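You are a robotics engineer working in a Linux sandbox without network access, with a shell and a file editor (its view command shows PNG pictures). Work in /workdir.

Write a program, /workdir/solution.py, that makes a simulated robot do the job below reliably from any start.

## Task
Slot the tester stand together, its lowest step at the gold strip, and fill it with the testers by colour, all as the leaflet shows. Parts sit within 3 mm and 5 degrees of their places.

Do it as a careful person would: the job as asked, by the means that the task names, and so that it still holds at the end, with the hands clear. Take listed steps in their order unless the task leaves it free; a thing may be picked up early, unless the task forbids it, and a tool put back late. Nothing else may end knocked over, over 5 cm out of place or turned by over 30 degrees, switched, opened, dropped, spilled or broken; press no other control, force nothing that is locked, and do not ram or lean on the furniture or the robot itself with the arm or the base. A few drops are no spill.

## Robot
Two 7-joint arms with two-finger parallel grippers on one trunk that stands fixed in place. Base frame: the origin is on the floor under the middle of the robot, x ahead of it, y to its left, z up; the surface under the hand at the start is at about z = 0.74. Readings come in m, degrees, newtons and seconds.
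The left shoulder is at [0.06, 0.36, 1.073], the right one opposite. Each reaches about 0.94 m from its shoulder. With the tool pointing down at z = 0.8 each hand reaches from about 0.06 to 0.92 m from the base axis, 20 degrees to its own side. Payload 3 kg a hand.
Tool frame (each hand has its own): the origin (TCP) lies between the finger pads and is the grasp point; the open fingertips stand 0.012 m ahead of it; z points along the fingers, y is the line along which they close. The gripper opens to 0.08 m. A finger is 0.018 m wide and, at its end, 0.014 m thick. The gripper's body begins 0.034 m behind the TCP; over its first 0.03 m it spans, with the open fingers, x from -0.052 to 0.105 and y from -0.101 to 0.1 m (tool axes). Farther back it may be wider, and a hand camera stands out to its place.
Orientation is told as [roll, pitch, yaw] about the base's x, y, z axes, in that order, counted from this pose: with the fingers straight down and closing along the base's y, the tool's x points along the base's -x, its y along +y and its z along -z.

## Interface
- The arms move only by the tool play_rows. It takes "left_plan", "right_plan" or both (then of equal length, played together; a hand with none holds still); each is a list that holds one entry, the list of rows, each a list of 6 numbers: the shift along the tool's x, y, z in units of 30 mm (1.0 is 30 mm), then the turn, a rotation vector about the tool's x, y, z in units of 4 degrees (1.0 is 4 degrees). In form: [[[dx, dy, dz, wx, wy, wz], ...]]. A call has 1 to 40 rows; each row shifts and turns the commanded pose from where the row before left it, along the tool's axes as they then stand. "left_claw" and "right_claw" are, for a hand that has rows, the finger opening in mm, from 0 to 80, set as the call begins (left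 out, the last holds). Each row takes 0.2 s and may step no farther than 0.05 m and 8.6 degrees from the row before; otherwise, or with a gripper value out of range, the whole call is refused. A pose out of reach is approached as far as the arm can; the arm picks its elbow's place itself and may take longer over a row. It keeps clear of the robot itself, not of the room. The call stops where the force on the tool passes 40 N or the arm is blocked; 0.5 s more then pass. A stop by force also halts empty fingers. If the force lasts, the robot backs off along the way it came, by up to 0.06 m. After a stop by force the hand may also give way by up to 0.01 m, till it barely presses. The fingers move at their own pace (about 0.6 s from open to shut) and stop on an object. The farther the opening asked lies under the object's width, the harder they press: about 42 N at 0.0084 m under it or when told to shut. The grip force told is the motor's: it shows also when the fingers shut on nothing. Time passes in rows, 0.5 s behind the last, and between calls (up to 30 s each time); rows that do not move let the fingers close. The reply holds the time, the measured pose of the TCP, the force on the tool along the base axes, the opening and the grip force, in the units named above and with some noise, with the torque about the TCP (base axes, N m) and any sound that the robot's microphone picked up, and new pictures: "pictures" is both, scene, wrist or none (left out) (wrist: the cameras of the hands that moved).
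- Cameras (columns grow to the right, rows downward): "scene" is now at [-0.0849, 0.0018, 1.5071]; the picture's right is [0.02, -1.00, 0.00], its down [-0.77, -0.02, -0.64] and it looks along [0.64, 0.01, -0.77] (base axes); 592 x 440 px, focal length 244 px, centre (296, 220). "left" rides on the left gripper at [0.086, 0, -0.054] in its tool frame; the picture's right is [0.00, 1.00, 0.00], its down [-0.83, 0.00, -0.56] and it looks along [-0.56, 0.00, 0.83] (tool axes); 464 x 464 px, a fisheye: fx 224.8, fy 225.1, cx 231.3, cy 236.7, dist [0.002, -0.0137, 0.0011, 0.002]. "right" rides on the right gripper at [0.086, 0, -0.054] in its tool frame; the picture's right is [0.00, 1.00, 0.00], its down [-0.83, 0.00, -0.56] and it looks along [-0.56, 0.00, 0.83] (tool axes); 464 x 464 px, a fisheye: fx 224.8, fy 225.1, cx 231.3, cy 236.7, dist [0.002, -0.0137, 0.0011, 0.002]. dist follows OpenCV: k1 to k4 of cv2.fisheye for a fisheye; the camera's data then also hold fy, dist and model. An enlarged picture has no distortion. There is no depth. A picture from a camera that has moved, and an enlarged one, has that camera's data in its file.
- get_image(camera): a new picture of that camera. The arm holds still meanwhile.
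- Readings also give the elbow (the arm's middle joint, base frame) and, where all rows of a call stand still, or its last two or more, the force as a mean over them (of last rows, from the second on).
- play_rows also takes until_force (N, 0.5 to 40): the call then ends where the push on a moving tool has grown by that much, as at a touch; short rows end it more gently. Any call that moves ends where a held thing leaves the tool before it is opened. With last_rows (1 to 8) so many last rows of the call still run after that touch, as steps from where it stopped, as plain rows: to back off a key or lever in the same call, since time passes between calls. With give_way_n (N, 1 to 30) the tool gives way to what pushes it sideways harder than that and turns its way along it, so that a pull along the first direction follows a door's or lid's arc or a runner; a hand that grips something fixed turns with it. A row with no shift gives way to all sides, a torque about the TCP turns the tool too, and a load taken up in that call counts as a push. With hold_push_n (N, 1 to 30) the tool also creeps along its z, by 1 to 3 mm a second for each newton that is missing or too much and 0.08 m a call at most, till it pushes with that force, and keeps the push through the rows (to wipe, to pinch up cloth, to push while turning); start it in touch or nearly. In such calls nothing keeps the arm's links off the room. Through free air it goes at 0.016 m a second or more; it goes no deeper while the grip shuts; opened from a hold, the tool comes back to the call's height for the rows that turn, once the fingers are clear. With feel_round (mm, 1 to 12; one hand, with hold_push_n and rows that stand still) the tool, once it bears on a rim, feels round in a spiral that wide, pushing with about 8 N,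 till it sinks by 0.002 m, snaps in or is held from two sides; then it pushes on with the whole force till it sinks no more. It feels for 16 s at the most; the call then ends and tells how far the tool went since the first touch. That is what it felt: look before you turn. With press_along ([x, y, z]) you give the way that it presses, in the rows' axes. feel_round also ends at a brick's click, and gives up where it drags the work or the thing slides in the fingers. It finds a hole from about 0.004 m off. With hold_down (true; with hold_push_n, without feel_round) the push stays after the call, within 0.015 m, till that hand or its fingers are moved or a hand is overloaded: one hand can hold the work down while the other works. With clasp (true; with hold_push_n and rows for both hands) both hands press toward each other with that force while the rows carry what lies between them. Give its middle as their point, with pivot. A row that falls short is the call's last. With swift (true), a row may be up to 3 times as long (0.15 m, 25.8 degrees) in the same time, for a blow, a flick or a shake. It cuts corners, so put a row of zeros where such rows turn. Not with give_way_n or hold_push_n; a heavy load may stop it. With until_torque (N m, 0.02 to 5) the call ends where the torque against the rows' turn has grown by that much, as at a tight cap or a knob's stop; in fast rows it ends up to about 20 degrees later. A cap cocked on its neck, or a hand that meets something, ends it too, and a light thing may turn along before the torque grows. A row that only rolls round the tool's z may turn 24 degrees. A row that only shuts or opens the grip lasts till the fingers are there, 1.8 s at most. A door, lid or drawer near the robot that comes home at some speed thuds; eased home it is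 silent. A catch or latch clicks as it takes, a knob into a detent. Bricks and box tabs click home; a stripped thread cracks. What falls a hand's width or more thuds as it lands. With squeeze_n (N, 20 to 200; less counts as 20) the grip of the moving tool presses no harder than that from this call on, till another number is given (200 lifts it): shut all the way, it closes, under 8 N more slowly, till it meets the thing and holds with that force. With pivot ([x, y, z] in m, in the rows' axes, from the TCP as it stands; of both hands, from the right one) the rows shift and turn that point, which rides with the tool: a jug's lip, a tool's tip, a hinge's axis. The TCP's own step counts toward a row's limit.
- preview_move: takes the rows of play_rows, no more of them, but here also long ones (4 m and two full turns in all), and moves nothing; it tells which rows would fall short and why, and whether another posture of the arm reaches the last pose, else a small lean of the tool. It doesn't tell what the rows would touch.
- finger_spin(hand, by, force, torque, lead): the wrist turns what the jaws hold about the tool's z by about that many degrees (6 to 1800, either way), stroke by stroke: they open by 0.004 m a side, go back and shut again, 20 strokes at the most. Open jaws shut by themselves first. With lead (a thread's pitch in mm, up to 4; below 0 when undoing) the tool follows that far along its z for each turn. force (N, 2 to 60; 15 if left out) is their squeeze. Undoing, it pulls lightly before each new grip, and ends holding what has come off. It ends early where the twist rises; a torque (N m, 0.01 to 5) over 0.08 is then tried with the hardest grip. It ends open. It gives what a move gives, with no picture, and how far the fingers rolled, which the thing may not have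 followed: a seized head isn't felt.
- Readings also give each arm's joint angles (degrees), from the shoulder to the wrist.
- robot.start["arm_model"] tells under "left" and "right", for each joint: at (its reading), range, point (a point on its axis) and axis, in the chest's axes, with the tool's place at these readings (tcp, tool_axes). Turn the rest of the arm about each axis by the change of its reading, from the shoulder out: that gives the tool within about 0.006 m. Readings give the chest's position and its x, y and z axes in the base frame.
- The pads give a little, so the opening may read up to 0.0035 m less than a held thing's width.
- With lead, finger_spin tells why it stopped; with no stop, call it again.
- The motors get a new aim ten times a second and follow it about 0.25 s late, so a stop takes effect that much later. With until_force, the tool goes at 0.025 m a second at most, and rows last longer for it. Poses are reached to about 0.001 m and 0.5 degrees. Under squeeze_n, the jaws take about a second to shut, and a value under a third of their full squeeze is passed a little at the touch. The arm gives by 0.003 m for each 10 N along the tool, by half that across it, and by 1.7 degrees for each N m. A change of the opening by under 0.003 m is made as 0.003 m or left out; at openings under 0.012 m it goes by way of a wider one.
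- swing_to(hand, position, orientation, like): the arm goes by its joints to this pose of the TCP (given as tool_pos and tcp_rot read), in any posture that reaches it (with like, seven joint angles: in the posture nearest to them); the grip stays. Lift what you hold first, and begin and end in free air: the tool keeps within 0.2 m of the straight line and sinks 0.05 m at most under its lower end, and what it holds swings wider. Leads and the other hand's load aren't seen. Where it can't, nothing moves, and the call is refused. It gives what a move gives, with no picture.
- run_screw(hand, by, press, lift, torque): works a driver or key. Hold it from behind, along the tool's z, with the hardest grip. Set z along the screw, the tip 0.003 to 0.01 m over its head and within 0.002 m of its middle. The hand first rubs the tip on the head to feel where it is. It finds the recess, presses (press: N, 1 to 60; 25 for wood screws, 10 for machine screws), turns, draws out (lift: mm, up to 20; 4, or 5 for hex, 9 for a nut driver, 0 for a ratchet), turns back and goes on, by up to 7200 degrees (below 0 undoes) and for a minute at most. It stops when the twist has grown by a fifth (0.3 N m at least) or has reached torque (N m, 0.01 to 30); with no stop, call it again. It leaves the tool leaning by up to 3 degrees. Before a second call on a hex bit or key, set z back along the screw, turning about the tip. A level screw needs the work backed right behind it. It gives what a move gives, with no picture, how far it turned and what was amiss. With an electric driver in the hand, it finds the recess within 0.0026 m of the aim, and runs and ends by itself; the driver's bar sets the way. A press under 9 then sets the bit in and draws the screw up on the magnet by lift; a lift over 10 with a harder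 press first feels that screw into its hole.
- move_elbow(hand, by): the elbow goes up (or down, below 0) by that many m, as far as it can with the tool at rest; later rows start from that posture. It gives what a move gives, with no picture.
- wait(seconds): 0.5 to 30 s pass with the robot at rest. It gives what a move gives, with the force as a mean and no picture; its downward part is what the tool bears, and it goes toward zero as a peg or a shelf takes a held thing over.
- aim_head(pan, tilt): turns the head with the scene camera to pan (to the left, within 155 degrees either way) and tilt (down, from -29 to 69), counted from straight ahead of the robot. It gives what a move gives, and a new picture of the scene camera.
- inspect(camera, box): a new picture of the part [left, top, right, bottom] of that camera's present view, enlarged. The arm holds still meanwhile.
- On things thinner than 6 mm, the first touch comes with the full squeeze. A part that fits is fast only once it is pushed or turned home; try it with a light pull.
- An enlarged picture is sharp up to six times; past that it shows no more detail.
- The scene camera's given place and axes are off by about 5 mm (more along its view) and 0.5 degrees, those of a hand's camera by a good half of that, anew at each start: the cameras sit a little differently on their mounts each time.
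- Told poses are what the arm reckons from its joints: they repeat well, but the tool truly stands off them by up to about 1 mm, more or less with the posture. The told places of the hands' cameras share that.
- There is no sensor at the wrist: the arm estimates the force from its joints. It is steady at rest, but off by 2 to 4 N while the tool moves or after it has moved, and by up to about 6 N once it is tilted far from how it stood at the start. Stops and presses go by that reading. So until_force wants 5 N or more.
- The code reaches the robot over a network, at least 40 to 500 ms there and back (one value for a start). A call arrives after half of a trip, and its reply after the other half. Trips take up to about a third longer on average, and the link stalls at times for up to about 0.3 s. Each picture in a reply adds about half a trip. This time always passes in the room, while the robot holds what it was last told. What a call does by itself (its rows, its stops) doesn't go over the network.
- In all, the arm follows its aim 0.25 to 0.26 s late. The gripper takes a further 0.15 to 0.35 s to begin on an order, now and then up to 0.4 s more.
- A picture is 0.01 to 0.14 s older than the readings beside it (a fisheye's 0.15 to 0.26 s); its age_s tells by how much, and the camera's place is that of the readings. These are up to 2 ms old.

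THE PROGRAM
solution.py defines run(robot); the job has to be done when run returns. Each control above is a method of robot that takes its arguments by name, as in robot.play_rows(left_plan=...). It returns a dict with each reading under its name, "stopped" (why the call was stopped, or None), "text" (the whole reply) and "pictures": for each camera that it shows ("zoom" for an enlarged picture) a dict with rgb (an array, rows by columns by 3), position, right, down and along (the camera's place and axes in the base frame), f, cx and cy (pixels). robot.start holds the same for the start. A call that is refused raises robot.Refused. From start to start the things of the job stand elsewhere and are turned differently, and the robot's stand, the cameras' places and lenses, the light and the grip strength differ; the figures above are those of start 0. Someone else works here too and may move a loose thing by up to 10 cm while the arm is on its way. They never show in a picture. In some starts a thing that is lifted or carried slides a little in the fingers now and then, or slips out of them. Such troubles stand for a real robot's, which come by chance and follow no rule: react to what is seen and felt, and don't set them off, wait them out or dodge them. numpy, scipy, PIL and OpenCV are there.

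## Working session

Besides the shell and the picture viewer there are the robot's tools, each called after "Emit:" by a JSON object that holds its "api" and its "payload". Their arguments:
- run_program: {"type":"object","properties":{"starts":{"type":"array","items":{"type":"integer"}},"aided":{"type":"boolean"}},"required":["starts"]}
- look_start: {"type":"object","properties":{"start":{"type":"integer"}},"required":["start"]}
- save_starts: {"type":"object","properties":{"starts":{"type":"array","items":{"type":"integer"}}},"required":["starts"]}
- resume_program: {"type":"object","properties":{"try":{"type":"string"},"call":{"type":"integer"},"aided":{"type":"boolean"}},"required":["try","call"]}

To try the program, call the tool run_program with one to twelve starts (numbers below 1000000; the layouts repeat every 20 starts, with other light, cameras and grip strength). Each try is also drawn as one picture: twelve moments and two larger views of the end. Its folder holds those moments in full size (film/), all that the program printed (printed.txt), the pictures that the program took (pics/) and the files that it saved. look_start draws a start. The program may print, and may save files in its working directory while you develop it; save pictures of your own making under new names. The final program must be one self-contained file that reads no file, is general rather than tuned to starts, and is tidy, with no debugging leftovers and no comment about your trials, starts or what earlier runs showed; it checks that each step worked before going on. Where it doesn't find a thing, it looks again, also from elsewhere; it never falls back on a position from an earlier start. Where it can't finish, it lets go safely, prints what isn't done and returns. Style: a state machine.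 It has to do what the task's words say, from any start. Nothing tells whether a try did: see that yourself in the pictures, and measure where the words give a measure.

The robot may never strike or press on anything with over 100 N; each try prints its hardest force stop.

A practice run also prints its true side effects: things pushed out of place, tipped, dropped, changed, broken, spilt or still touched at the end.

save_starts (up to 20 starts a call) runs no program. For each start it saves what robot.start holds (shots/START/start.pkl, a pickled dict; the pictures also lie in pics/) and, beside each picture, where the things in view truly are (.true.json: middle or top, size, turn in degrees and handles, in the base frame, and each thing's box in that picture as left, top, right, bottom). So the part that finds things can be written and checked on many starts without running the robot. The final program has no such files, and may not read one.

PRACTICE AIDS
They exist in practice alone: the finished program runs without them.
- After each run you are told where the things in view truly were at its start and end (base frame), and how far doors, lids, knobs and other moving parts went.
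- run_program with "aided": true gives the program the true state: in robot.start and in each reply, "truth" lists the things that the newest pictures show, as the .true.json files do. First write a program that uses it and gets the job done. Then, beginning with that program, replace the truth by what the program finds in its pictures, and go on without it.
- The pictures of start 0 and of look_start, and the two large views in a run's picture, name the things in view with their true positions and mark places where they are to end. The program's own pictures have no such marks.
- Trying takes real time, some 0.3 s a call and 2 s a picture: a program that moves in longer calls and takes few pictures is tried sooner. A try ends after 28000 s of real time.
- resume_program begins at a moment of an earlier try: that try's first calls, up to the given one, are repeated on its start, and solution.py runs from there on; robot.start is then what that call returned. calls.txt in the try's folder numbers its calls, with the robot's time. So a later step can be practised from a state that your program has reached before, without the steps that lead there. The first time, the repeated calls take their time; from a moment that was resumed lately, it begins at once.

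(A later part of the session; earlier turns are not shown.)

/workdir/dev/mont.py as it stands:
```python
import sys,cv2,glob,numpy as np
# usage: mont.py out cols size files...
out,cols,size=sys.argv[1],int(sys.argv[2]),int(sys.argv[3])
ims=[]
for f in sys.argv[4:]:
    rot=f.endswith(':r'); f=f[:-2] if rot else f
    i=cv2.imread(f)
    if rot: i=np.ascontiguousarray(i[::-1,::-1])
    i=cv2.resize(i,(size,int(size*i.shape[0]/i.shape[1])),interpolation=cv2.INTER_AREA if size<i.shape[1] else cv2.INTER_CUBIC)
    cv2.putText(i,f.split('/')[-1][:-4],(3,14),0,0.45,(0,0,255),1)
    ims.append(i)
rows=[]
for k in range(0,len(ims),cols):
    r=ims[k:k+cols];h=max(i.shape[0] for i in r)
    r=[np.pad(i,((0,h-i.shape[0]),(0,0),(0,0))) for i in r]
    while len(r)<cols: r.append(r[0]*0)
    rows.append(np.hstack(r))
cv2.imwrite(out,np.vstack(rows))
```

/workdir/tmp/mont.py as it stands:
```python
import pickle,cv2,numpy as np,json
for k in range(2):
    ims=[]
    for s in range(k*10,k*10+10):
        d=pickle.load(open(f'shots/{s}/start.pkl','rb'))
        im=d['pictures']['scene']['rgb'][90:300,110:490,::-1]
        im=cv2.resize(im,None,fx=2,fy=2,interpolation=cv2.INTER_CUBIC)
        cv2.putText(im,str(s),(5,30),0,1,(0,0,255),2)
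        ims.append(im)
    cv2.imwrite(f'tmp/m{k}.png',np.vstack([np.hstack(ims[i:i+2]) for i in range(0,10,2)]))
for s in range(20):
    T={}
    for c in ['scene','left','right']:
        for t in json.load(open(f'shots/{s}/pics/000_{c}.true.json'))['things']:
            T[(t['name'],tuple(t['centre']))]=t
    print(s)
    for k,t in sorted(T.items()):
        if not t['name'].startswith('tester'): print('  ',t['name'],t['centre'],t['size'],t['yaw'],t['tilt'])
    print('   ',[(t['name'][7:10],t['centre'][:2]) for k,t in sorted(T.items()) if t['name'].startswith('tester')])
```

Emit:
{"api": "run_program", "payload": {"starts": [388,389,390,391,392,393,394,395,396,397,398,399]}}

```text
start 388: the program ran to its end; ended at 735 s after 421 calls; force stops 0; side effects: none; picture: runs/058_start388/film.png
truly, at the start (base frame, m): stand plinth middle [0.613, -0.032, 0.753], turned -84.0 degrees; stepped cheek middle [0.596, -0.229, 0.82], turned -1.0 degrees; stepped cheek middle [0.595, -0.279, 0.82], turned -1.0 degrees; cross brace middle [0.594, -0.329, 0.766], turned -1.0 degrees; header sign middle [0.593, -0.379, 0.801], turned -1.0 degrees; tester pot middle [0.419, -0.149, 0.76], turned 37.0 degrees; tester pot middle [0.405, 0.095, 0.76], turned -83.0 degrees; tester pot middle [0.348, -0.245, 0.76], turned 59.0 degrees; pot shelf middle [0.551, 0.276, 0.746], turned 0.0 degrees; tester dropper middle [0.401, 0.212, 0.784], turned 150.0 degrees; tester dropper middle [0.765, -0.443, 0.784], turned 167.0 degrees; tester dropper middle [0.367, 0.348, 0.784], turned 18.0 degrees; tester dropper middle [0.36, -0.02, 0.784], turned 141.0 degrees; bottle shelf middle [0.586, 0.175, 0.746], turned -3.0 degrees; tester spray middle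 [0.333, 0.112, 0.784], turned -16.0 degrees; tester spray middle [0.464, -0.501, 0.784], turned -48.0 degrees
truly, at the end (base frame, m): stand plinth middle [0.613, -0.032, 0.753], turned -84.0 degrees; stepped cheek middle [0.608, 0.076, 0.826], turned 6.0 degrees; stepped cheek middle [0.629, -0.139, 0.826], turned 6.0 degrees; cross brace middle [0.623, -0.031, 0.797], turned 96.0 degrees; header sign middle [0.705, -0.023, 0.92], turned 95.0 degrees; tester pot middle [0.54, 0.024, 0.81], turned -107.0 degrees; tester pot middle [0.546, -0.039, 0.81], turned -81.0 degrees; tester pot middle [0.552, -0.102, 0.81], turned -149.0 degrees; pot shelf middle [0.546, -0.039, 0.792], turned -85.0 degrees; tester dropper middle [0.595, 0.041, 0.866], turned -25.0 degrees; tester dropper middle [0.6, -0.009, 0.866], turned 110.0 degrees; tester dropper middle [0.604, -0.059, 0.866], turned -171.0 degrees; tester dropper middle [0.609, -0.108, 0.866], turned 23.0 degrees; bottle shelf middle [0.661, -0.028, 0.856], turned 95.0 degrees; tester spray middle [0.654, 0.047, 0.898], turned -86.0 degrees; tester spray middle [0.658, -0.003, 0.898], turned -133.0 degrees
The stand is built and filled.

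start 389: the program ran to its end; ended at 888 s after 462 calls; force stops 1, the hardest at 40 N; side effects: none; picture: runs/058_start389/film.png
truly, at the start (base frame, m): stand plinth middle [0.808, 0.091, 0.753], turned -180.0 degrees; stepped cheek middle [0.716, -0.075, 0.82], turned 4.0 degrees; stepped cheek middle [0.72, -0.125, 0.82], turned 4.0 degrees; cross brace middle [0.724, -0.175, 0.766], turned 4.0 degrees; header sign middle [0.727, -0.225, 0.801], turned 4.0 degrees; tester pot middle [0.516, 0.09, 0.76], turned -132.0 degrees; tester pot middle [0.487, 0.006, 0.76], turned 178.0 degrees; tester pot middle [0.443, -0.285, 0.76], turned -24.0 degrees; pot shelf middle [0.695, 0.413, 0.746], turned -179.0 degrees; tester dropper middle [0.483, 0.214, 0.784], turned -97.0 degrees; tester dropper middle [0.499, -0.166, 0.784], turned -85.0 degrees; tester dropper middle [0.603, 0.026, 0.784], turned 42.0 degrees; tester dropper middle [0.429, -0.185, 0.784], turned -3.0 degrees; bottle shelf middle [0.697, 0.323, 0.746], turned 2.0 degrees; tester spray middle [0.425, 0.384, 0.784], turned -59.0 degrees; tester spray middle [0.438, -0.101, 0.784], turned 62.0 degrees
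truly, at the end (base frame, m): stand plinth middle [0.728, 0.128, 0.753], turned -179.0 degrees; stepped cheek middle [0.836, 0.124, 0.826], turned -89.0 degrees; stepped cheek middle [0.62, 0.121, 0.826], turned -89.0 degrees; cross brace middle [0.728, 0.118, 0.797], turned 1.0 degrees; header sign middle [0.729, 0.035, 0.92], turned 1.0 degrees; tester pot middle [0.792, 0.196, 0.81], turned -131.0 degrees; tester pot middle [0.727, 0.196, 0.81], turned -170.0 degrees; tester pot middle [0.663, 0.194, 0.81], turned -27.0 degrees; pot shelf middle [0.728, 0.195, 0.792], turned -179.0 degrees; tester dropper middle [0.804, 0.139, 0.866], turned -66.0 degrees; tester dropper middle [0.754, 0.139, 0.866], turned -72.0 degrees; tester dropper middle [0.704, 0.137, 0.866], turned -35.0 degrees; tester dropper middle [0.653, 0.137, 0.866], turned -5.0 degrees; bottle shelf middle [0.729, 0.08, 0.856], turned 1.0 degrees; tester spray middle [0.804, 0.081, 0.898], turned -28.0 degrees; tester spray middle [0.754, 0.08, 0.898], turned 63.0 degrees
The stand is built and filled.

start 390: the program ran to its end; ended at 957 s after 450 calls; force stops 3, the hardest at 40 N; side effects: none; picture: runs/058_start390/film.png
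truly, at the start (base frame, m): stand plinth middle [0.689, -0.013, 0.753], turned 91.0 degrees; stepped cheek middle [0.58, -0.213, 0.82], turned 12.0 degrees; stepped cheek middle [0.59, -0.262, 0.82], turned 12.0 degrees; cross brace middle [0.6, -0.311, 0.766], turned 12.0 degrees; header sign middle [0.61, -0.36, 0.801], turned 12.0 degrees; tester pot middle [0.444, 0.029, 0.76], turned -44.0 degrees; tester pot middle [0.327, 0.27, 0.76], turned 157.0 degrees; tester pot middle [0.371, -0.28, 0.76], turned 45.0 degrees; pot shelf middle [0.574, 0.282, 0.746], turned -3.0 degrees; tester dropper middle [0.374, 0.118, 0.784], turned -102.0 degrees; tester dropper middle [0.401, -0.143, 0.784], turned -132.0 degrees; tester dropper middle [0.412, 0.317, 0.784], turned 114.0 degrees; tester dropper middle [0.375, 0.025, 0.784], turned -34.0 degrees; bottle shelf middle [0.568, 0.186, 0.746], turned -7.0 degrees; tester spray middle [0.419, 0.408, 0.784], turned -136.0 degrees; tester spray middle [0.329, -0.039, 0.784], turned -11.0 degrees
truly, at the end (base frame, m): stand plinth middle [0.615, -0.012, 0.753], turned 92.0 degrees; stepped cheek middle [0.614, -0.12, 0.826], turned -178.0 degrees; stepped cheek middle [0.607, 0.096, 0.826], turned -178.0 degrees; cross brace middle [0.606, -0.012, 0.797], turned 92.0 degrees; header sign middle [0.524, -0.016, 0.92], turned -88.0 degrees; tester pot middle [0.685, -0.073, 0.81], turned 121.0 degrees; tester pot middle [0.683, -0.009, 0.81], turned 171.0 degrees; tester pot middle [0.681, 0.055, 0.81], turned 44.0 degrees; pot shelf middle [0.684, -0.009, 0.792], turned -88.0 degrees; tester dropper middle [0.629, -0.086, 0.866], turned 20.0 degrees; tester dropper middle [0.626, -0.037, 0.866], turned 122.0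 degrees; tester dropper middle [0.625, 0.013, 0.866], turned 116.0 degrees; tester dropper middle [0.622, 0.063, 0.866], turned -65.0 degrees; bottle shelf middle [0.568, -0.014, 0.856], turned -88.0 degrees; tester spray middle [0.571, -0.089, 0.898], turned -164.0 degrees; tester spray middle [0.569, -0.039, 0.898], turned -25.0 degrees
The stand is built and filled.

start 391: the program ran to its end; ended at 798 s after 422 calls; force stops 0; side effects: none; picture: runs/058_start391/film.png
truly, at the start (base frame, m): stand plinth middle [0.571, 0.074, 0.753], turned -91.0 degrees; stepped cheek middle [0.568, -0.104, 0.82], turned -1.0 degrees; stepped cheek middle [0.567, -0.154, 0.82], turned -1.0 degrees; cross brace middle [0.567, -0.204, 0.766], turned -1.0 degrees; header sign middle [0.566, -0.254, 0.801], turned -1.0 degrees; tester pot middle [0.348, -0.343, 0.76], turned -50.0 degrees; tester pot middle [0.388, 0.333, 0.76], turned -71.0 degrees; tester pot middle [0.541, -0.355, 0.76], turned -126.0 degrees; pot shelf middle [0.599, 0.345, 0.746], turned -2.0 degrees; tester dropper middle [0.404, 0.399, 0.784], turned -51.0 degrees; tester dropper middle [0.727, -0.377, 0.784], turned -26.0 degrees; tester dropper middle [0.384, 0.082, 0.784], turned 112.0 degrees; tester dropper middle [0.339, -0.157, 0.784], turned 93.0 degrees; bottle shelf middle [0.567, 0.259, 0.746], turned 1.0 degrees; tester spray middle [0.343, 0.451, 0.784], turned -124.0 degrees; tester spray middle [0.377, -0.274, 0.784], turned -12.0 degrees
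truly, at the end (base frame, m): stand plinth middle [0.571, 0.074, 0.753], turned -91.0 degrees; stepped cheek middle [0.579, 0.182, 0.826], turned -1.0 degrees; stepped cheek middle [0.574, -0.034, 0.826], turned -1.0 degrees; cross brace middle [0.581, 0.074, 0.797], turned -91.0 degrees; header sign middle [0.663, 0.072, 0.92], turned -91.0 degrees; tester pot middle [0.506, 0.139, 0.81], turned 98.0 degrees; tester pot middle [0.503, 0.075, 0.81], turned 108.0 degrees; tester pot middle [0.502, 0.011, 0.81], turned 74.0 degrees; pot shelf middle [0.504, 0.075, 0.792], turned 89.0 degrees; tester dropper middle [0.562, 0.148, 0.866], turned 98.0 degrees; tester dropper middle [0.561, 0.099, 0.866], turned -90.0 degrees; tester dropper middle [0.561, 0.048, 0.866], turned -90.0 degrees; tester dropper middle [0.559, -0.002, 0.866], turned -102.0 degrees; bottle shelf middle [0.619, 0.072, 0.856], turned 88.0 degrees; tester spray middle [0.621, 0.148, 0.898], turned 10.0 degrees; tester spray middle [0.62, 0.097, 0.898], turned -179.0 degrees
The stand is built and filled.

start 392: the program ran to its end; ended at 745 s after 406 calls; force stops 0; side effects: none; picture: runs/058_start392/film.png
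truly, at the start (base frame, m): stand plinth middle [0.711, -0.055, 0.753], turned -94.0 degrees; stepped cheek middle [0.73, -0.243, 0.82], turned -2.0 degrees; stepped cheek middle [0.728, -0.293, 0.82], turned -2.0 degrees; cross brace middle [0.726, -0.343, 0.766], turned -2.0 degrees; header sign middle [0.724, -0.393, 0.801], turned -2.0 degrees; tester pot middle [0.524, -0.293, 0.76], turned 112.0 degrees; tester pot middle [0.514, 0.035, 0.76], turned 54.0 degrees; tester pot middle [0.684, -0.507, 0.76], turned -111.0 degrees; pot shelf middle [0.685, 0.255, 0.746], turned 0.0 degrees; tester dropper middle [0.5, 0.396, 0.784], turned -51.0 degrees; tester dropper middle [0.437, -0.289, 0.784], turned 110.0 degrees; tester dropper middle [0.463, 0.254, 0.784], turned -34.0 degrees; tester dropper middle [0.514, -0.08, 0.784], turned 135.0 degrees; bottle shelf middle [0.642, 0.162, 0.746], turned -10.0 degrees; tester spray middle [0.47, 0.142, 0.784], turned 156.0 degrees; tester spray middle [0.433, -0.36, 0.784], turned 166.0 degrees
truly, at the end (base frame, m): stand plinth middle [0.711, -0.055, 0.753], turned -94.0 degrees; stepped cheek middle [0.723, 0.053, 0.826], turned -4.0 degrees; stepped cheek middle [0.71, -0.163, 0.826], turned -4.0 degrees; cross brace middle [0.721, -0.055, 0.797], turned 86.0 degrees; header sign middle [0.803, -0.061, 0.92], turned 86.0 degrees; tester pot middle [0.648, 0.014, 0.81], turned 18.0 degrees; tester pot middle [0.642, -0.05, 0.81], turned 63.0 degrees; tester pot middle [0.639, -0.114, 0.81], turned -118.0 degrees; pot shelf middle [0.643, -0.05, 0.792], turned 86.0 degrees; tester dropper middle [0.706, 0.02, 0.866], turned 35.0 degrees; tester dropper middle [0.703, -0.028, 0.866], turned -47.0 degrees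; tester dropper middle [0.699, -0.079, 0.866], turned 109.0 degrees; tester dropper middle [0.696, -0.129, 0.866], turned 69.0 degrees; bottle shelf middle [0.759, -0.057, 0.856], turned 86.0 degrees; tester spray middle [0.764, 0.018, 0.898], turned -103.0 degrees; tester spray middle [0.761, -0.032, 0.898], turned -3.0 degrees
The stand is built and filled.

start 393: the program ran to its end; ended at 430 s after 227 calls; force stops 0; side effects: none; picture: runs/058_start393/film.png
truly, at the start (base frame, m): stand plinth middle [0.71, -0.075, 0.753], turned -81.0 degrees; stepped cheek middle [0.722, -0.32, 0.82], turned -6.0 degrees; stepped cheek middle [0.717, -0.37, 0.82], turned -6.0 degrees; cross brace middle [0.711, -0.419, 0.766], turned -6.0 degrees; header sign middle [0.706, -0.469, 0.801], turned -6.0 degrees; tester pot middle [0.512, -0.014, 0.76], turned 21.0 degrees; tester pot middle [0.497, 0.091, 0.76], turned 13.0 degrees; tester pot middle [0.5, -0.361, 0.76], turned 24.0 degrees; pot shelf middle [0.663, 0.244, 0.746], turned 15.0 degrees; tester dropper middle [0.505, 0.246, 0.784], turned -178.0 degrees; tester dropper middle [0.5, -0.433, 0.784], turned -113.0 degrees; tester dropper middle [0.493, 0.176, 0.784], turned 131.0 degrees; tester dropper middle [0.441, 0.119, 0.784], turned -85.0 degrees; bottle shelf middle [0.691, 0.127, 0.746], turned -3.0 degrees; tester spray middle [0.462, -0.263, 0.784], turned 93.0 degrees; tester spray middle [0.478, -0.142, 0.784], turned 78.0 degrees
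truly, at the end (base frame, m): stand plinth middle [0.697, -0.073, 0.753], turned -80.0 degrees; stepped cheek middle [0.684, 0.035, 0.827], turned 10.0 degrees; stepped cheek middle [0.721, -0.179, 0.827], turned 10.0 degrees; cross brace middle [0.707, -0.071, 0.798], turned 100.0 degrees; header sign middle [0.596, -0.574, 0.795], turned 0.0 degrees; tester pot middle [0.512, -0.014, 0.76], turned 21.0 degrees; tester pot middle [0.497, 0.091, 0.76], turned 13.0 degrees; tester pot middle [0.5, -0.361, 0.76], turned 24.0 degrees; pot shelf middle [0.63, -0.084, 0.792], turned 100.0 degrees; tester dropper middle [0.505, 0.246, 0.784], turned -178.0 degrees; tester dropper middle [0.5, -0.433, 0.784], turned -113.0 degrees; tester dropper middle [0.493, 0.176, 0.784], turned 131.0 degrees; tester dropper middle [0.441, 0.119, 0.784], turned -85.0 degrees; bottle shelf middle [0.751, -0.099, 0.83], turned -80.0 degrees; tester spray middle [0.462, -0.263, 0.784], turned 93.0 degrees; tester spray middle [0.478, -0.142, 0.784], turned 78.0 degrees
Not done: top shelf, header sign, pink spray, purple spray, teal spray, black spray, brown dropper, red dropper, orange dropper, blue dropper, white pot, yellow pot, green pot

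start 394: the program ran to its end; ended at 733 s after 404 calls; force stops 0; side effects: none; picture: runs/058_start394/film.png
truly, at the start (base frame, m): stand plinth middle [0.649, -0.038, 0.753], turned -92.0 degrees; stepped cheek middle [0.65, -0.238, 0.82], turned 6.0 degrees; stepped cheek middle [0.655, -0.288, 0.82], turned 6.0 degrees; cross brace middle [0.66, -0.338, 0.766], turned 6.0 degrees; header sign middle [0.665, -0.388, 0.801], turned 6.0 degrees; tester pot middle [0.461, -0.042, 0.76], turned -29.0 degrees; tester pot middle [0.484, 0.047, 0.76], turned -168.0 degrees; tester pot middle [0.411, -0.292, 0.76], turned -173.0 degrees; pot shelf middle [0.611, 0.235, 0.746], turned 10.0 degrees; tester dropper middle [0.433, 0.419, 0.784], turned -33.0 degrees; tester dropper middle [0.44, -0.413, 0.784], turned 98.0 degrees; tester dropper middle [0.447, 0.126, 0.784], turned -22.0 degrees; tester dropper middle [0.398, -0.003, 0.784], turned -102.0 degrees; bottle shelf middle [0.652, 0.144, 0.746], turned 0.0 degrees; tester spray middle [0.632, 0.437, 0.784], turned 58.0 degrees; tester spray middle [0.437, -0.208, 0.784], turned -48.0 degrees
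truly, at the end (base frame, m): stand plinth middle [0.649, -0.038, 0.753], turned -92.0 degrees; stepped cheek middle [0.658, 0.07, 0.826], turned -2.0 degrees; stepped cheek middle [0.651, -0.146, 0.826], turned -2.0 degrees; cross brace middle [0.659, -0.039, 0.797], turned 88.0 degrees; header sign middle [0.742, -0.041, 0.92], turned 88.0 degrees; tester pot middle [0.583, 0.027, 0.81], turned -31.0 degrees; tester pot middle [0.582, -0.037, 0.81], turned -158.0 degrees; tester pot middle [0.58, -0.1, 0.81], turned 17.0 degrees; pot shelf middle [0.582, -0.036, 0.792], turned -92.0 degrees; tester dropper middle [0.641, 0.036, 0.866], turned 114.0 degrees; tester dropper middle [0.639, -0.013, 0.866], turned -41.0 degrees; tester dropper middle [0.639, -0.062, 0.866], turned -26.0 degrees; tester dropper middle [0.637, -0.114, 0.866], turned 163.0 degrees; bottle shelf middle [0.639, -0.038, 0.824], turned 88.0 degrees; tester spray middle [0.7, 0.035, 0.898], turned 130.0 degrees; tester spray middle [0.697, -0.016, 0.898], turned 160.0 degrees
The stand is built and filled.

start 395: the program ran to its end; ended at 694 s after 400 calls; force stops 1, the hardest at 40 N; side effects: none; picture: runs/058_start395/film.png
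truly, at the start (base frame, m): stand plinth middle [0.504, -0.08, 0.753], turned 2.0 degrees; stepped cheek middle [0.505, -0.282, 0.82], turned -17.0 degrees; stepped cheek middle [0.49, -0.329, 0.82], turned -17.0 degrees; cross brace middle [0.476, -0.377, 0.766], turned -17.0 degrees; header sign middle [0.461, -0.425, 0.801], turned -17.0 degrees; tester pot middle [0.253, -0.436, 0.76], turned -91.0 degrees; tester pot middle [0.346, 0.42, 0.76], turned -59.0 degrees; tester pot middle [0.309, -0.031, 0.76], turned -87.0 degrees; pot shelf middle [0.468, 0.262, 0.746], turned 0.0 degrees; tester dropper middle [0.242, 0.158, 0.784], turned -177.0 degrees; tester dropper middle [0.234, -0.135, 0.784], turned 7.0 degrees; tester dropper middle [0.315, 0.054, 0.784], turned 140.0 degrees; tester dropper middle [0.481, 0.084, 0.784], turned -7.0 degrees; bottle shelf middle [0.485, 0.17, 0.746], turned 0.0 degrees; tester spray middle [0.311, -0.147, 0.784], turned 138.0 degrees; tester spray middle [0.242, -0.274, 0.784], turned -106.0 degrees
truly, at the end (base frame, m): stand plinth middle [0.504, -0.08, 0.753], turned 2.0 degrees; stepped cheek middle [0.396, -0.079, 0.826], turned 92.0 degrees; stepped cheek middle [0.612, -0.072, 0.826], turned 92.0 degrees; cross brace middle [0.504, -0.071, 0.797], turned 2.0 degrees; header sign middle [0.501, 0.011, 0.92], turned -178.0 degrees; tester pot middle [0.444, -0.151, 0.81], turned -119.0 degrees; tester pot middle [0.508, -0.149, 0.81], turned -165.0 degrees; tester pot middle [0.572, -0.146, 0.81], turned -13.0 degrees; pot shelf middle [0.507, -0.149, 0.792], turned 2.0 degrees; tester dropper middle [0.43, -0.094, 0.866], turned -175.0 degrees; tester dropper middle [0.481, -0.092, 0.866], turned -110.0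 degrees; tester dropper middle [0.53, -0.089, 0.866], turned -130.0 degrees; tester dropper middle [0.58, -0.088, 0.866], turned -143.0 degrees; bottle shelf middle [0.503, -0.033, 0.856], turned 2.0 degrees; tester spray middle [0.429, -0.036, 0.898], turned -25.0 degrees; tester spray middle [0.479, -0.034, 0.898], turned 148.0 degrees
The stand is built and filled.

start 396: the program ran to its end; ended at 447 s after 227 calls; force stops 4, the hardest at 40 N; side effects: none; picture: runs/058_start396/film.png
truly, at the start (base frame, m): stand plinth middle [0.768, 0.037, 0.753], turned -180.0 degrees; stepped cheek middle [0.704, -0.121, 0.82], turned -2.0 degrees; stepped cheek middle [0.702, -0.171, 0.82], turned -2.0 degrees; cross brace middle [0.701, -0.22, 0.766], turned -2.0 degrees; header sign middle [0.699, -0.27, 0.801], turned -2.0 degrees; tester pot middle [0.556, -0.395, 0.76], turned 82.0 degrees; tester pot middle [0.468, 0.466, 0.76], turned 118.0 degrees; tester pot middle [0.484, -0.215, 0.76], turned -113.0 degrees; pot shelf middle [0.619, 0.316, 0.746], turned 4.0 degrees; tester dropper middle [0.459, 0.318, 0.784], turned 90.0 degrees; tester dropper middle [0.754, -0.406, 0.784], turned 74.0 degrees; tester dropper middle [0.524, -0.011, 0.784], turned -178.0 degrees; tester dropper middle [0.464, -0.329, 0.784], turned -68.0 degrees; bottle shelf middle [0.658, 0.207, 0.746], turned 6.0 degrees; tester spray middle [0.578, 0.064, 0.784], turned -34.0 degrees; tester spray middle [0.579, -0.045, 0.784], turned 157.0 degrees
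truly, at the end (base frame, m): stand plinth middle [0.659, 0.043, 0.753], turned -180.0 degrees; stepped cheek middle [0.767, 0.038, 0.826], turned -90.0 degrees; stepped cheek middle [0.551, 0.037, 0.826], turned -90.0 degrees; cross brace middle [0.702, -0.212, 0.763], turned -21.0 degrees; header sign middle [0.595, 0.601, 0.795], turned -180.0 degrees; tester pot middle [0.556, -0.395, 0.76], turned 82.0 degrees; tester pot middle [0.468, 0.466, 0.76], turned 118.0 degrees; tester pot middle [0.484, -0.215, 0.76], turned -113.0 degrees; pot shelf middle [0.619, 0.316, 0.746], turned 4.0 degrees; tester dropper middle [0.459, 0.318, 0.784], turned 90.0 degrees; tester dropper middle [0.754, -0.406, 0.784], turned 74.0 degrees; tester dropper middle [0.511, -0.011, 0.784], turned -178.0 degrees; tester dropper middle [0.464, -0.329, 0.784], turned -68.0 degrees; bottle shelf middle [0.658, 0.207, 0.746], turned 6.0 degrees; tester spray middle [0.422, 0.202, 0.784], turned -139.0 degrees; tester spray middle [0.645, -0.451, 0.784], turned -8.0 degrees
Not done: cross brace, pot shelf, middle shelf, top shelf, header sign, pink spray, purple spray, teal spray, black spray, brown dropper, red dropper, orange dropper, blue dropper, white pot, yellow pot, green pot

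start 397: the program ran to its end; ended at 845 s after 403 calls; force stops 0; side effects: none; picture: runs/058_start397/film.png
truly, at the start (base frame, m): stand plinth middle [0.503, -0.039, 0.753], turned -94.0 degrees; stepped cheek middle [0.602, -0.226, 0.82], turned -1.0 degrees; stepped cheek middle [0.601, -0.276, 0.82], turned -1.0 degrees; cross brace middle [0.6, -0.326, 0.766], turned -1.0 degrees; header sign middle [0.6, -0.376, 0.801], turned -1.0 degrees; tester pot middle [0.328, -0.224, 0.76], turned 41.0 degrees; tester pot middle [0.268, 0.221, 0.76], turned 18.0 degrees; tester pot middle [0.354, -0.375, 0.76], turned -47.0 degrees; pot shelf middle [0.471, 0.265, 0.746], turned 3.0 degrees; tester dropper middle [0.29, 0.123, 0.784], turned 20.0 degrees; tester dropper middle [0.387, -0.3, 0.784], turned 150.0 degrees; tester dropper middle [0.295, 0.35, 0.784], turned -6.0 degrees; tester dropper middle [0.258, -0.144, 0.784], turned 39.0 degrees; bottle shelf middle [0.471, 0.184, 0.746], turned 0.0 degrees; tester spray middle [0.291, -0.043, 0.784], turned -90.0 degrees; tester spray middle [0.341, -0.445, 0.784], turned -4.0 degrees
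truly, at the end (base frame, m): stand plinth middle [0.502, -0.039, 0.753], turned -94.0 degrees; stepped cheek middle [0.516, 0.068, 0.826], turned -4.0 degrees; stepped cheek middle [0.5, -0.147, 0.826], turned -4.0 degrees; cross brace middle [0.513, -0.039, 0.797], turned 86.0 degrees; header sign middle [0.595, -0.046, 0.92], turned 86.0 degrees; tester pot middle [0.44, 0.03, 0.81], turned 51.0 degrees; tester pot middle [0.436, -0.034, 0.81], turned -48.0 degrees; tester pot middle [0.431, -0.098, 0.81], turned 171.0 degrees; pot shelf middle [0.435, -0.034, 0.792], turned -94.0 degrees; tester dropper middle [0.497, 0.037, 0.866], turned -14.0 degrees; tester dropper middle [0.494, -0.013, 0.866], turned -37.0 degrees; tester dropper middle [0.491, -0.063, 0.866], turned 154.0 degrees; tester dropper middle [0.487, -0.114, 0.866], turned 76.0 degrees; bottle shelf middle [0.551, -0.043, 0.856], turned 86.0 degrees; tester spray middle [0.557, 0.032, 0.898], turned 100.0 degrees; tester spray middle [0.552, -0.018, 0.898], turned -143.0 degrees
The stand is built and filled.

start 398: the program ran to its end; ended at 750 s after 377 calls; force stops 0; side effects: none; picture: runs/058_start398/film.png
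truly, at the start (base frame, m): stand plinth middle [0.611, 0.053, 0.753], turned -91.0 degrees; stepped cheek middle [0.599, -0.161, 0.82], turned 5.0 degrees; stepped cheek middle [0.603, -0.211, 0.82], turned 5.0 degrees; cross brace middle [0.607, -0.261, 0.766], turned 5.0 degrees; header sign middle [0.612, -0.31, 0.801], turned 5.0 degrees; tester pot middle [0.379, -0.019, 0.76], turned -38.0 degrees; tester pot middle [0.425, 0.202, 0.76], turned -33.0 degrees; tester pot middle [0.393, -0.205, 0.76], turned -125.0 degrees; pot shelf middle [0.603, 0.349, 0.746], turned 2.0 degrees; tester dropper middle [0.358, 0.268, 0.784], turned 36.0 degrees; tester dropper middle [0.458, -0.38, 0.784], turned 132.0 degrees; tester dropper middle [0.425, 0.341, 0.784], turned 88.0 degrees; tester dropper middle [0.374, -0.113, 0.784], turned 41.0 degrees; bottle shelf middle [0.613, 0.259, 0.746], turned 0.0 degrees; tester spray middle [0.441, 0.28, 0.784], turned 103.0 degrees; tester spray middle [0.37, 0.127, 0.784], turned 140.0 degrees
truly, at the end (base frame, m): stand plinth middle [0.611, 0.053, 0.753], turned -91.0 degrees; stepped cheek middle [0.618, 0.161, 0.826], turned -1.0 degrees; stepped cheek middle [0.615, -0.055, 0.826], turned -1.0 degrees; cross brace middle [0.622, 0.053, 0.797], turned -91.0 degrees; header sign middle [0.704, 0.052, 0.92], turned 89.0 degrees; tester pot middle [0.545, 0.118, 0.81], turned -23.0 degrees; tester pot middle [0.544, 0.053, 0.81], turned 144.0 degrees; tester pot middle [0.543, -0.01, 0.81], turned 71.0 degrees; pot shelf middle [0.544, 0.054, 0.792], turned 89.0 degrees; tester dropper middle [0.601, 0.128, 0.866], turned -100.0 degrees; tester dropper middle [0.602, 0.078, 0.866], turned -7.0 degrees; tester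 dropper middle [0.601, 0.028, 0.866], turned -91.0 degrees; tester dropper middle [0.601, -0.022, 0.866], turned 71.0 degrees; bottle shelf middle [0.659, 0.052, 0.856], turned 89.0 degrees; tester spray middle [0.661, 0.128, 0.898], turned -93.0 degrees; tester spray middle [0.66, 0.077, 0.898], turned -10.0 degrees
The stand is built and filled.

start 399: the program ran to its end; ended at 773 s after 397 calls; force stops 0; side effects: none; picture: runs/058_start399/film.png
truly, at the start (base frame, m): stand plinth middle [0.615, -0.019, 0.753], turned -174.0 degrees; stepped cheek middle [0.666, -0.229, 0.82], turned -14.0 degrees; stepped cheek middle [0.654, -0.277, 0.82], turned -14.0 degrees; cross brace middle [0.641, -0.326, 0.766], turned -14.0 degrees; header sign middle [0.629, -0.374, 0.801], turned -14.0 degrees; tester pot middle [0.398, -0.136, 0.76], turned 6.0 degrees; tester pot middle [0.416, 0.016, 0.76], turned -90.0 degrees; tester pot middle [0.342, -0.062, 0.76], turned -79.0 degrees; pot shelf middle [0.559, 0.32, 0.746], turned -2.0 degrees; tester dropper middle [0.401, 0.389, 0.784], turned 81.0 degrees; tester dropper middle [0.352, -0.405, 0.784], turned -149.0 degrees; tester dropper middle [0.402, 0.45, 0.784], turned -168.0 degrees; tester dropper middle [0.423, -0.278, 0.784], turned -61.0 degrees; bottle shelf middle [0.556, 0.221, 0.746], turned 3.0 degrees; tester spray middle [0.399, 0.125, 0.784], turned -10.0 degrees; tester spray middle [0.349, 0.201, 0.784], turned 22.0 degrees
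truly, at the end (base frame, m): stand plinth middle [0.615, -0.019, 0.753], turned -174.0 degrees; stepped cheek middle [0.723, -0.012, 0.826], turned -84.0 degrees; stepped cheek middle [0.508, -0.036, 0.826], turned -84.0 degrees; cross brace middle [0.617, -0.029, 0.797], turned -174.0 degrees; header sign middle [0.626, -0.11, 0.92], turned 6.0 degrees; tester pot middle [0.672, 0.056, 0.81], turned -62.0 degrees; tester pot middle [0.608, 0.048, 0.81], turned -161.0 degrees; tester pot middle [0.545, 0.042, 0.81], turned -46.0 degrees; pot shelf middle [0.608, 0.048, 0.792], turned 6.0 degrees; tester dropper middle [0.688, 0.0, 0.866], turned 118.0 degrees; tester dropper middle [0.639, -0.005, 0.866], turned -11.0 degrees; tester dropper middle [0.589, -0.011, 0.866], turned -102.0 degrees; tester dropper middle [0.54, -0.016, 0.866], turned -43.0 degrees; bottle shelf middle [0.62, -0.066, 0.856], turned 6.0 degrees; tester spray middle [0.694, -0.059, 0.898], turned 71.0 degrees; tester spray middle [0.645, -0.064, 0.898], turned 88.0 degrees
The stand is built and filled.
```

```bash
cd /workdir
sed -n 150,230p runs/058_start393/calls.txt | cut -c1-110 | paste - - ; ls runs/058_start393/pics/*.png | tail -32 | xargs -n1 basename | tr '\n' ' '
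```

```text
150 259.8 s play_rows	151 261.0 s aim_head
152 261.2 s inspect	153 264.7 s swing_to
154 266.1 s play_rows	155 267.2 s play_rows
156 269.2 s play_rows	157 270.5 s play_rows
158 271.7 s play_rows	159 272.9 s play_rows
160 276.0 s swing_to	161 279.1 s swing_to
162 281.9 s swing_to	163 283.1 s play_rows
164 284.9 s play_rows	165 287.0 s play_rows
166 288.2 s play_rows	167 289.4 s play_rows
168 291.1 s play_rows	169 294.6 s swing_to
170 295.6 s play_rows	171 297.4 s play_rows
172 298.8 s play_rows	173 299.9 s play_rows
174 301.4 s play_rows	175 302.9 s play_rows
176 303.9 s play_rows	177 305.9 s play_rows
178 307.6 s play_rows	179 308.9 s play_rows
180 312.9 s swing_to	181 314.1 s play_rows
182 315.8 s play_rows	183 317.8 s play_rows
184 319.2 s play_rows	185 320.4 s play_rows
186 322.1 s play_rows	187 326.1 s swing_to
188 327.1 s play_rows	189 329.3 s play_rows
190 330.7 s play_rows	191 331.7 s play_rows
192 333.5 s play_rows	193 335.0 s play_rows
194 335.9 s play_rows	195 338.1 s play_rows
196 339.8 s play_rows	197 341.2 s play_rows
198 344.8 s swing_to	199 346.1 s play_rows
200 348.2 s play_rows	201 350.3 s play_rows
202 351.5 s play_rows	203 352.7 s play_rows
204 354.5 s play_rows	205 357.4 s swing_to
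206 359.0 s wait	207 360.0 s play_rows
208 360.8 s play_rows	209 366.2 s swing_to
210 367.2 s play_rows	211 370.7 s swing_to
212 371.7 s play_rows	213 374.0 s swing_to
214 376.2 s swing_to	215 377.3 s aim_head
216 377.5 s inspect	217 386.5 s aim_head
218 386.6 s inspect	219 386.8 s inspect
220 419.3 s swing_to	221 420.3 s play_rows
222 421.8 s play_rows	223 424.3 s play_rows
224 425.6 s play_rows	225 426.8 s play_rows
226 427.7 s play_rows	227 430.3 s swing_to
160_right.png 161_scene.png 162_zoom.png 165_right.png 166_scene.png 167_zoom.png 169_right.png 170_scene.png 171_zoom.png 175_left.png 176_scene.png 177_zoom.png 179_right.png 189_left.png 197_left.png 200_left.png 203_left.png 205_left.png 209_left.png 217_left.png 220_left.png 223_left.png 225_left.png 229_left.png 241_left.png 243_left.png 246_scene.png 247_zoom.png 248_scene.png 249_zoom.png 250_zoom.png 253_right.png 
```

View /workdir/runs/058_start393/film.png

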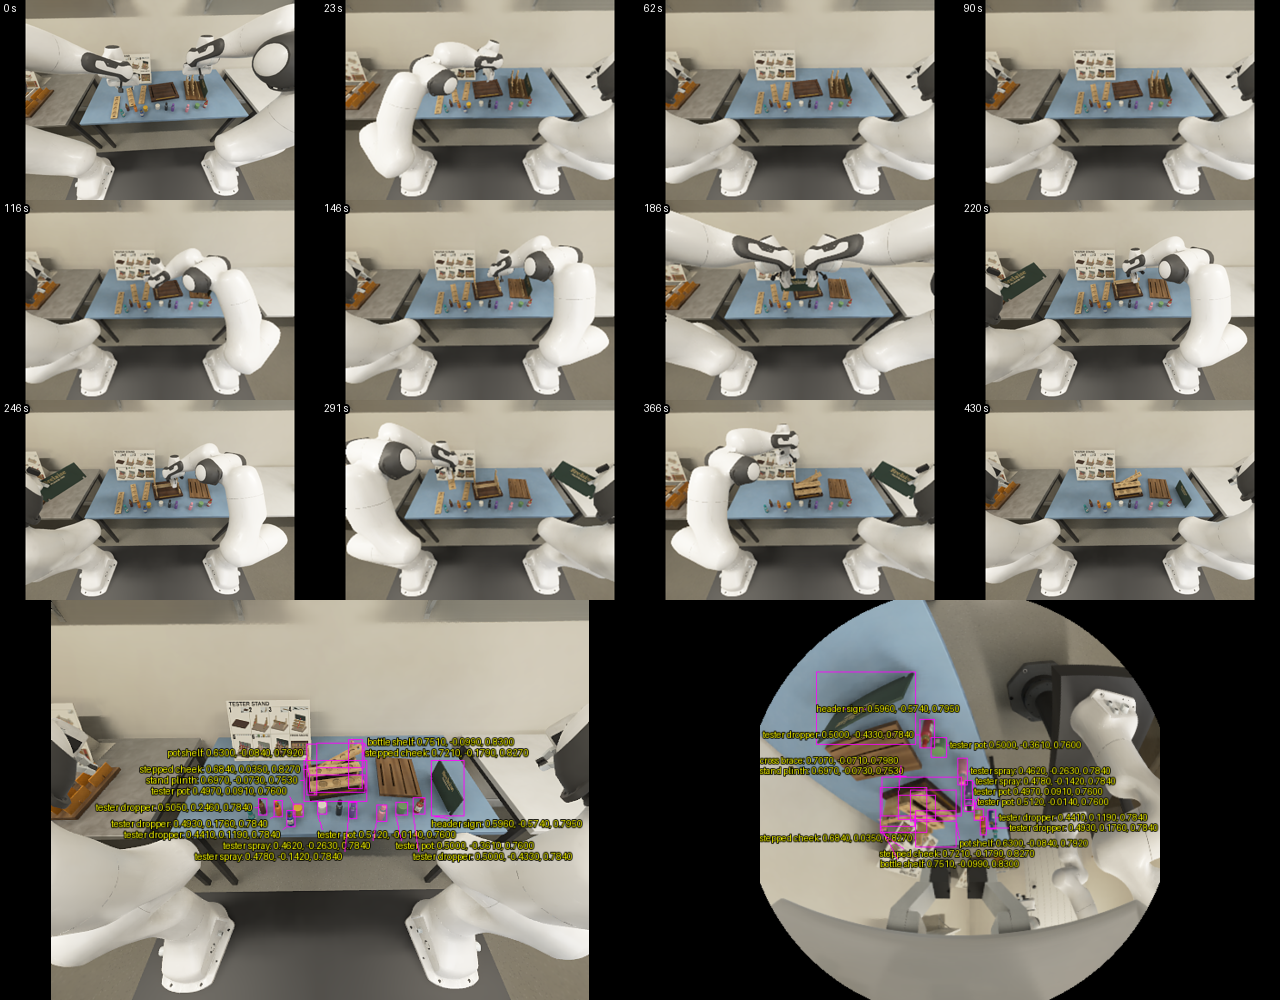

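```bash
cd /workdir; P=runs/058_start393/pics; python3 dev/mont.py tmp/m.png 3 560 $P/241_left.png $P/243_left.png $P/247_zoom.png
```

```text
(no output)
```

View /workdir/tmp/m.png

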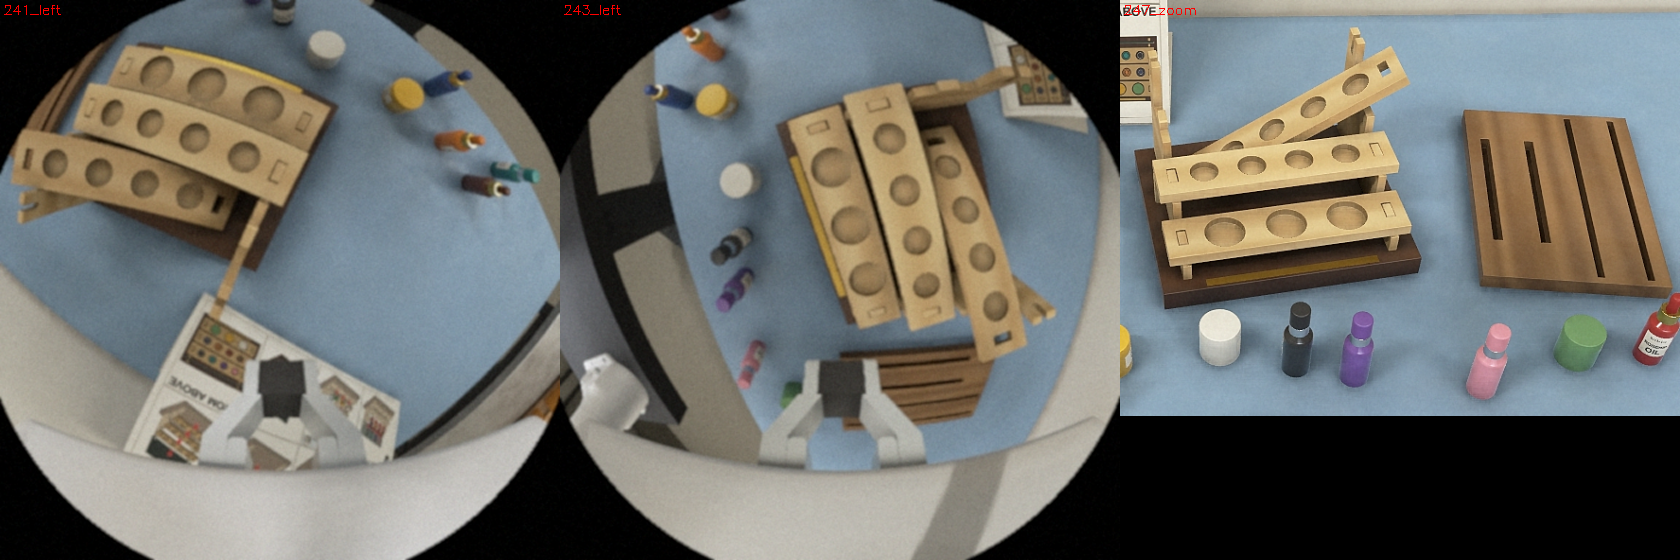

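```bash
cd /workdir; sed -n 20,227p runs/058_start396/calls.txt | awk '{printf "%s:%s:%s ", $1,int($2),substr($4,1,2)}'; echo; ls runs/058_start396/pics/*.png | tail -62 | xargs -n1 basename | sed 's/.png//' | tr '\n' ' '
```

```text
20:46:sw 21:47:pl 22:71:sw 23:73:pl 24:74:pl 25:77:pl 26:78:pl 27:79:pl 28:81:pl 29:85:sw 30:86:pl 31:88:pl 32:90:pl 33:92:pl 34:93:pl 35:103:sw 36:106:sw 37:108:pl 38:110:pl 39:112:pl 40:113:pl 41:114:pl 42:115:pl 43:118:sw 44:119:pl 45:121:pl 46:123:pl 47:124:pl 48:126:pl 49:129:sw 50:131:pl 51:133:pl 52:135:pl 53:136:pl 54:138:pl 55:139:pl 56:140:pl 57:142:pl 58:143:pl 59:144:pl 60:146:pl 61:147:pl 62:148:pl 63:150:pl 64:151:pl 65:152:pl 66:154:pl 67:155:pl 68:156:pl 69:158:pl 70:160:pl 71:163:pl 72:168:sw 73:169:pl 74:171:pl 75:173:pl 76:175:pl 77:176:pl 78:177:pl 79:181:sw 80:182:pl 81:183:ai 82:184:in 83:186:pl 84:187:pl 85:188:pl 86:190:ai 87:190:in 88:192:pl 89:194:pl 90:195:pl 91:197:ai 92:197:in 93:200:pl 94:201:pl 95:203:ai 96:203:in 97:205:pl 98:207:sw 99:209:sw 100:211:sw 101:213:sw 102:215:pl 103:216:pl 104:218:pl 105:219:pl 106:221:pl 107:222:pl 108:226:sw 109:227:pl 110:228:ai 111:229:in 112:231:pl 113:232:pl 114:233:pl 115:235:ai 116:235:in 117:237:pl 118:239:pl 119:241:pl 120:242:ai 121:242:in 122:244:pl 123:246:pl 124:247:ai 125:248:in 126:249:pl 127:252:sw 128:253:pl 129:255:pl 130:257:pl 131:258:pl 132:260:pl 133:261:pl 134:265:sw 135:268:sw 136:271:sw 137:272:pl 138:274:pl 139:276:pl 140:278:pl 141:279:pl 142:281:pl 143:283:sw 144:284:wa 145:285:pl 146:286:pl 147:289:sw 148:290:pl 149:294:sw 150:295:pl 151:298:sw 152:300:sw 153:301:ai 154:302:in 155:316:sw 156:317:pl 157:319:ai 158:319:in 159:323:sw 160:324:pl 161:325:pl 162:328:pl 163:329:pl 164:330:pl 165:332:pl 166:335:sw 167:338:sw 168:343:sw 169:344:pl 170:346:pl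 171:348:wa 172:349:sw 173:350:pl 174:352:pl 175:354:wa 176:359:sw 177:361:pl 178:363:pl 179:364:wa 180:366:sw 181:367:pl 182:369:pl 183:371:pl 184:372:pl 185:373:sw 186:375:pl 187:376:pl 188:378:pl 189:380:pl 190:381:sw 191:382:pl 192:384:pl 193:386:pl 194:387:pl 195:389:sw 196:390:pl 197:392:pl 198:394:pl 199:395:pl 200:396:sw 201:398:pl 202:400:pl 203:401:pl 204:403:pl 205:404:sw 206:405:pl 207:407:pl 208:409:pl 209:410:pl 210:416:sw 211:417:pl 212:419:pl 213:420:pl 214:421:pl 215:423:pl 216:425:pl 217:426:pl 218:427:pl 219:433:sw 220:435:sw 221:436:pl 222:438:pl 223:440:pl 224:442:pl 225:443:pl 226:444:pl 227:447:sw 
005_zoom 006_zoom 010_left 013_left 015_left 023_right 025_right 028_right 031_right 040_right 049_left 058_left 065_left 089_left 093_left 101_left 102_scene 103_zoom 106_left 107_scene 108_zoom 111_left 112_scene 113_zoom 115_left 116_scene 117_zoom 123_right 131_right 133_scene 134_zoom 137_right 138_scene 139_zoom 142_right 143_scene 144_zoom 146_right 147_scene 148_zoom 151_right 161_left 173_left 176_left 179_scene 180_zoom 182_right 184_scene 185_zoom 187_left 197_right 201_right 206_right 210_right 215_right 221_right 226_right 231_right 237_right 242_right 247_right 253_left 
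```

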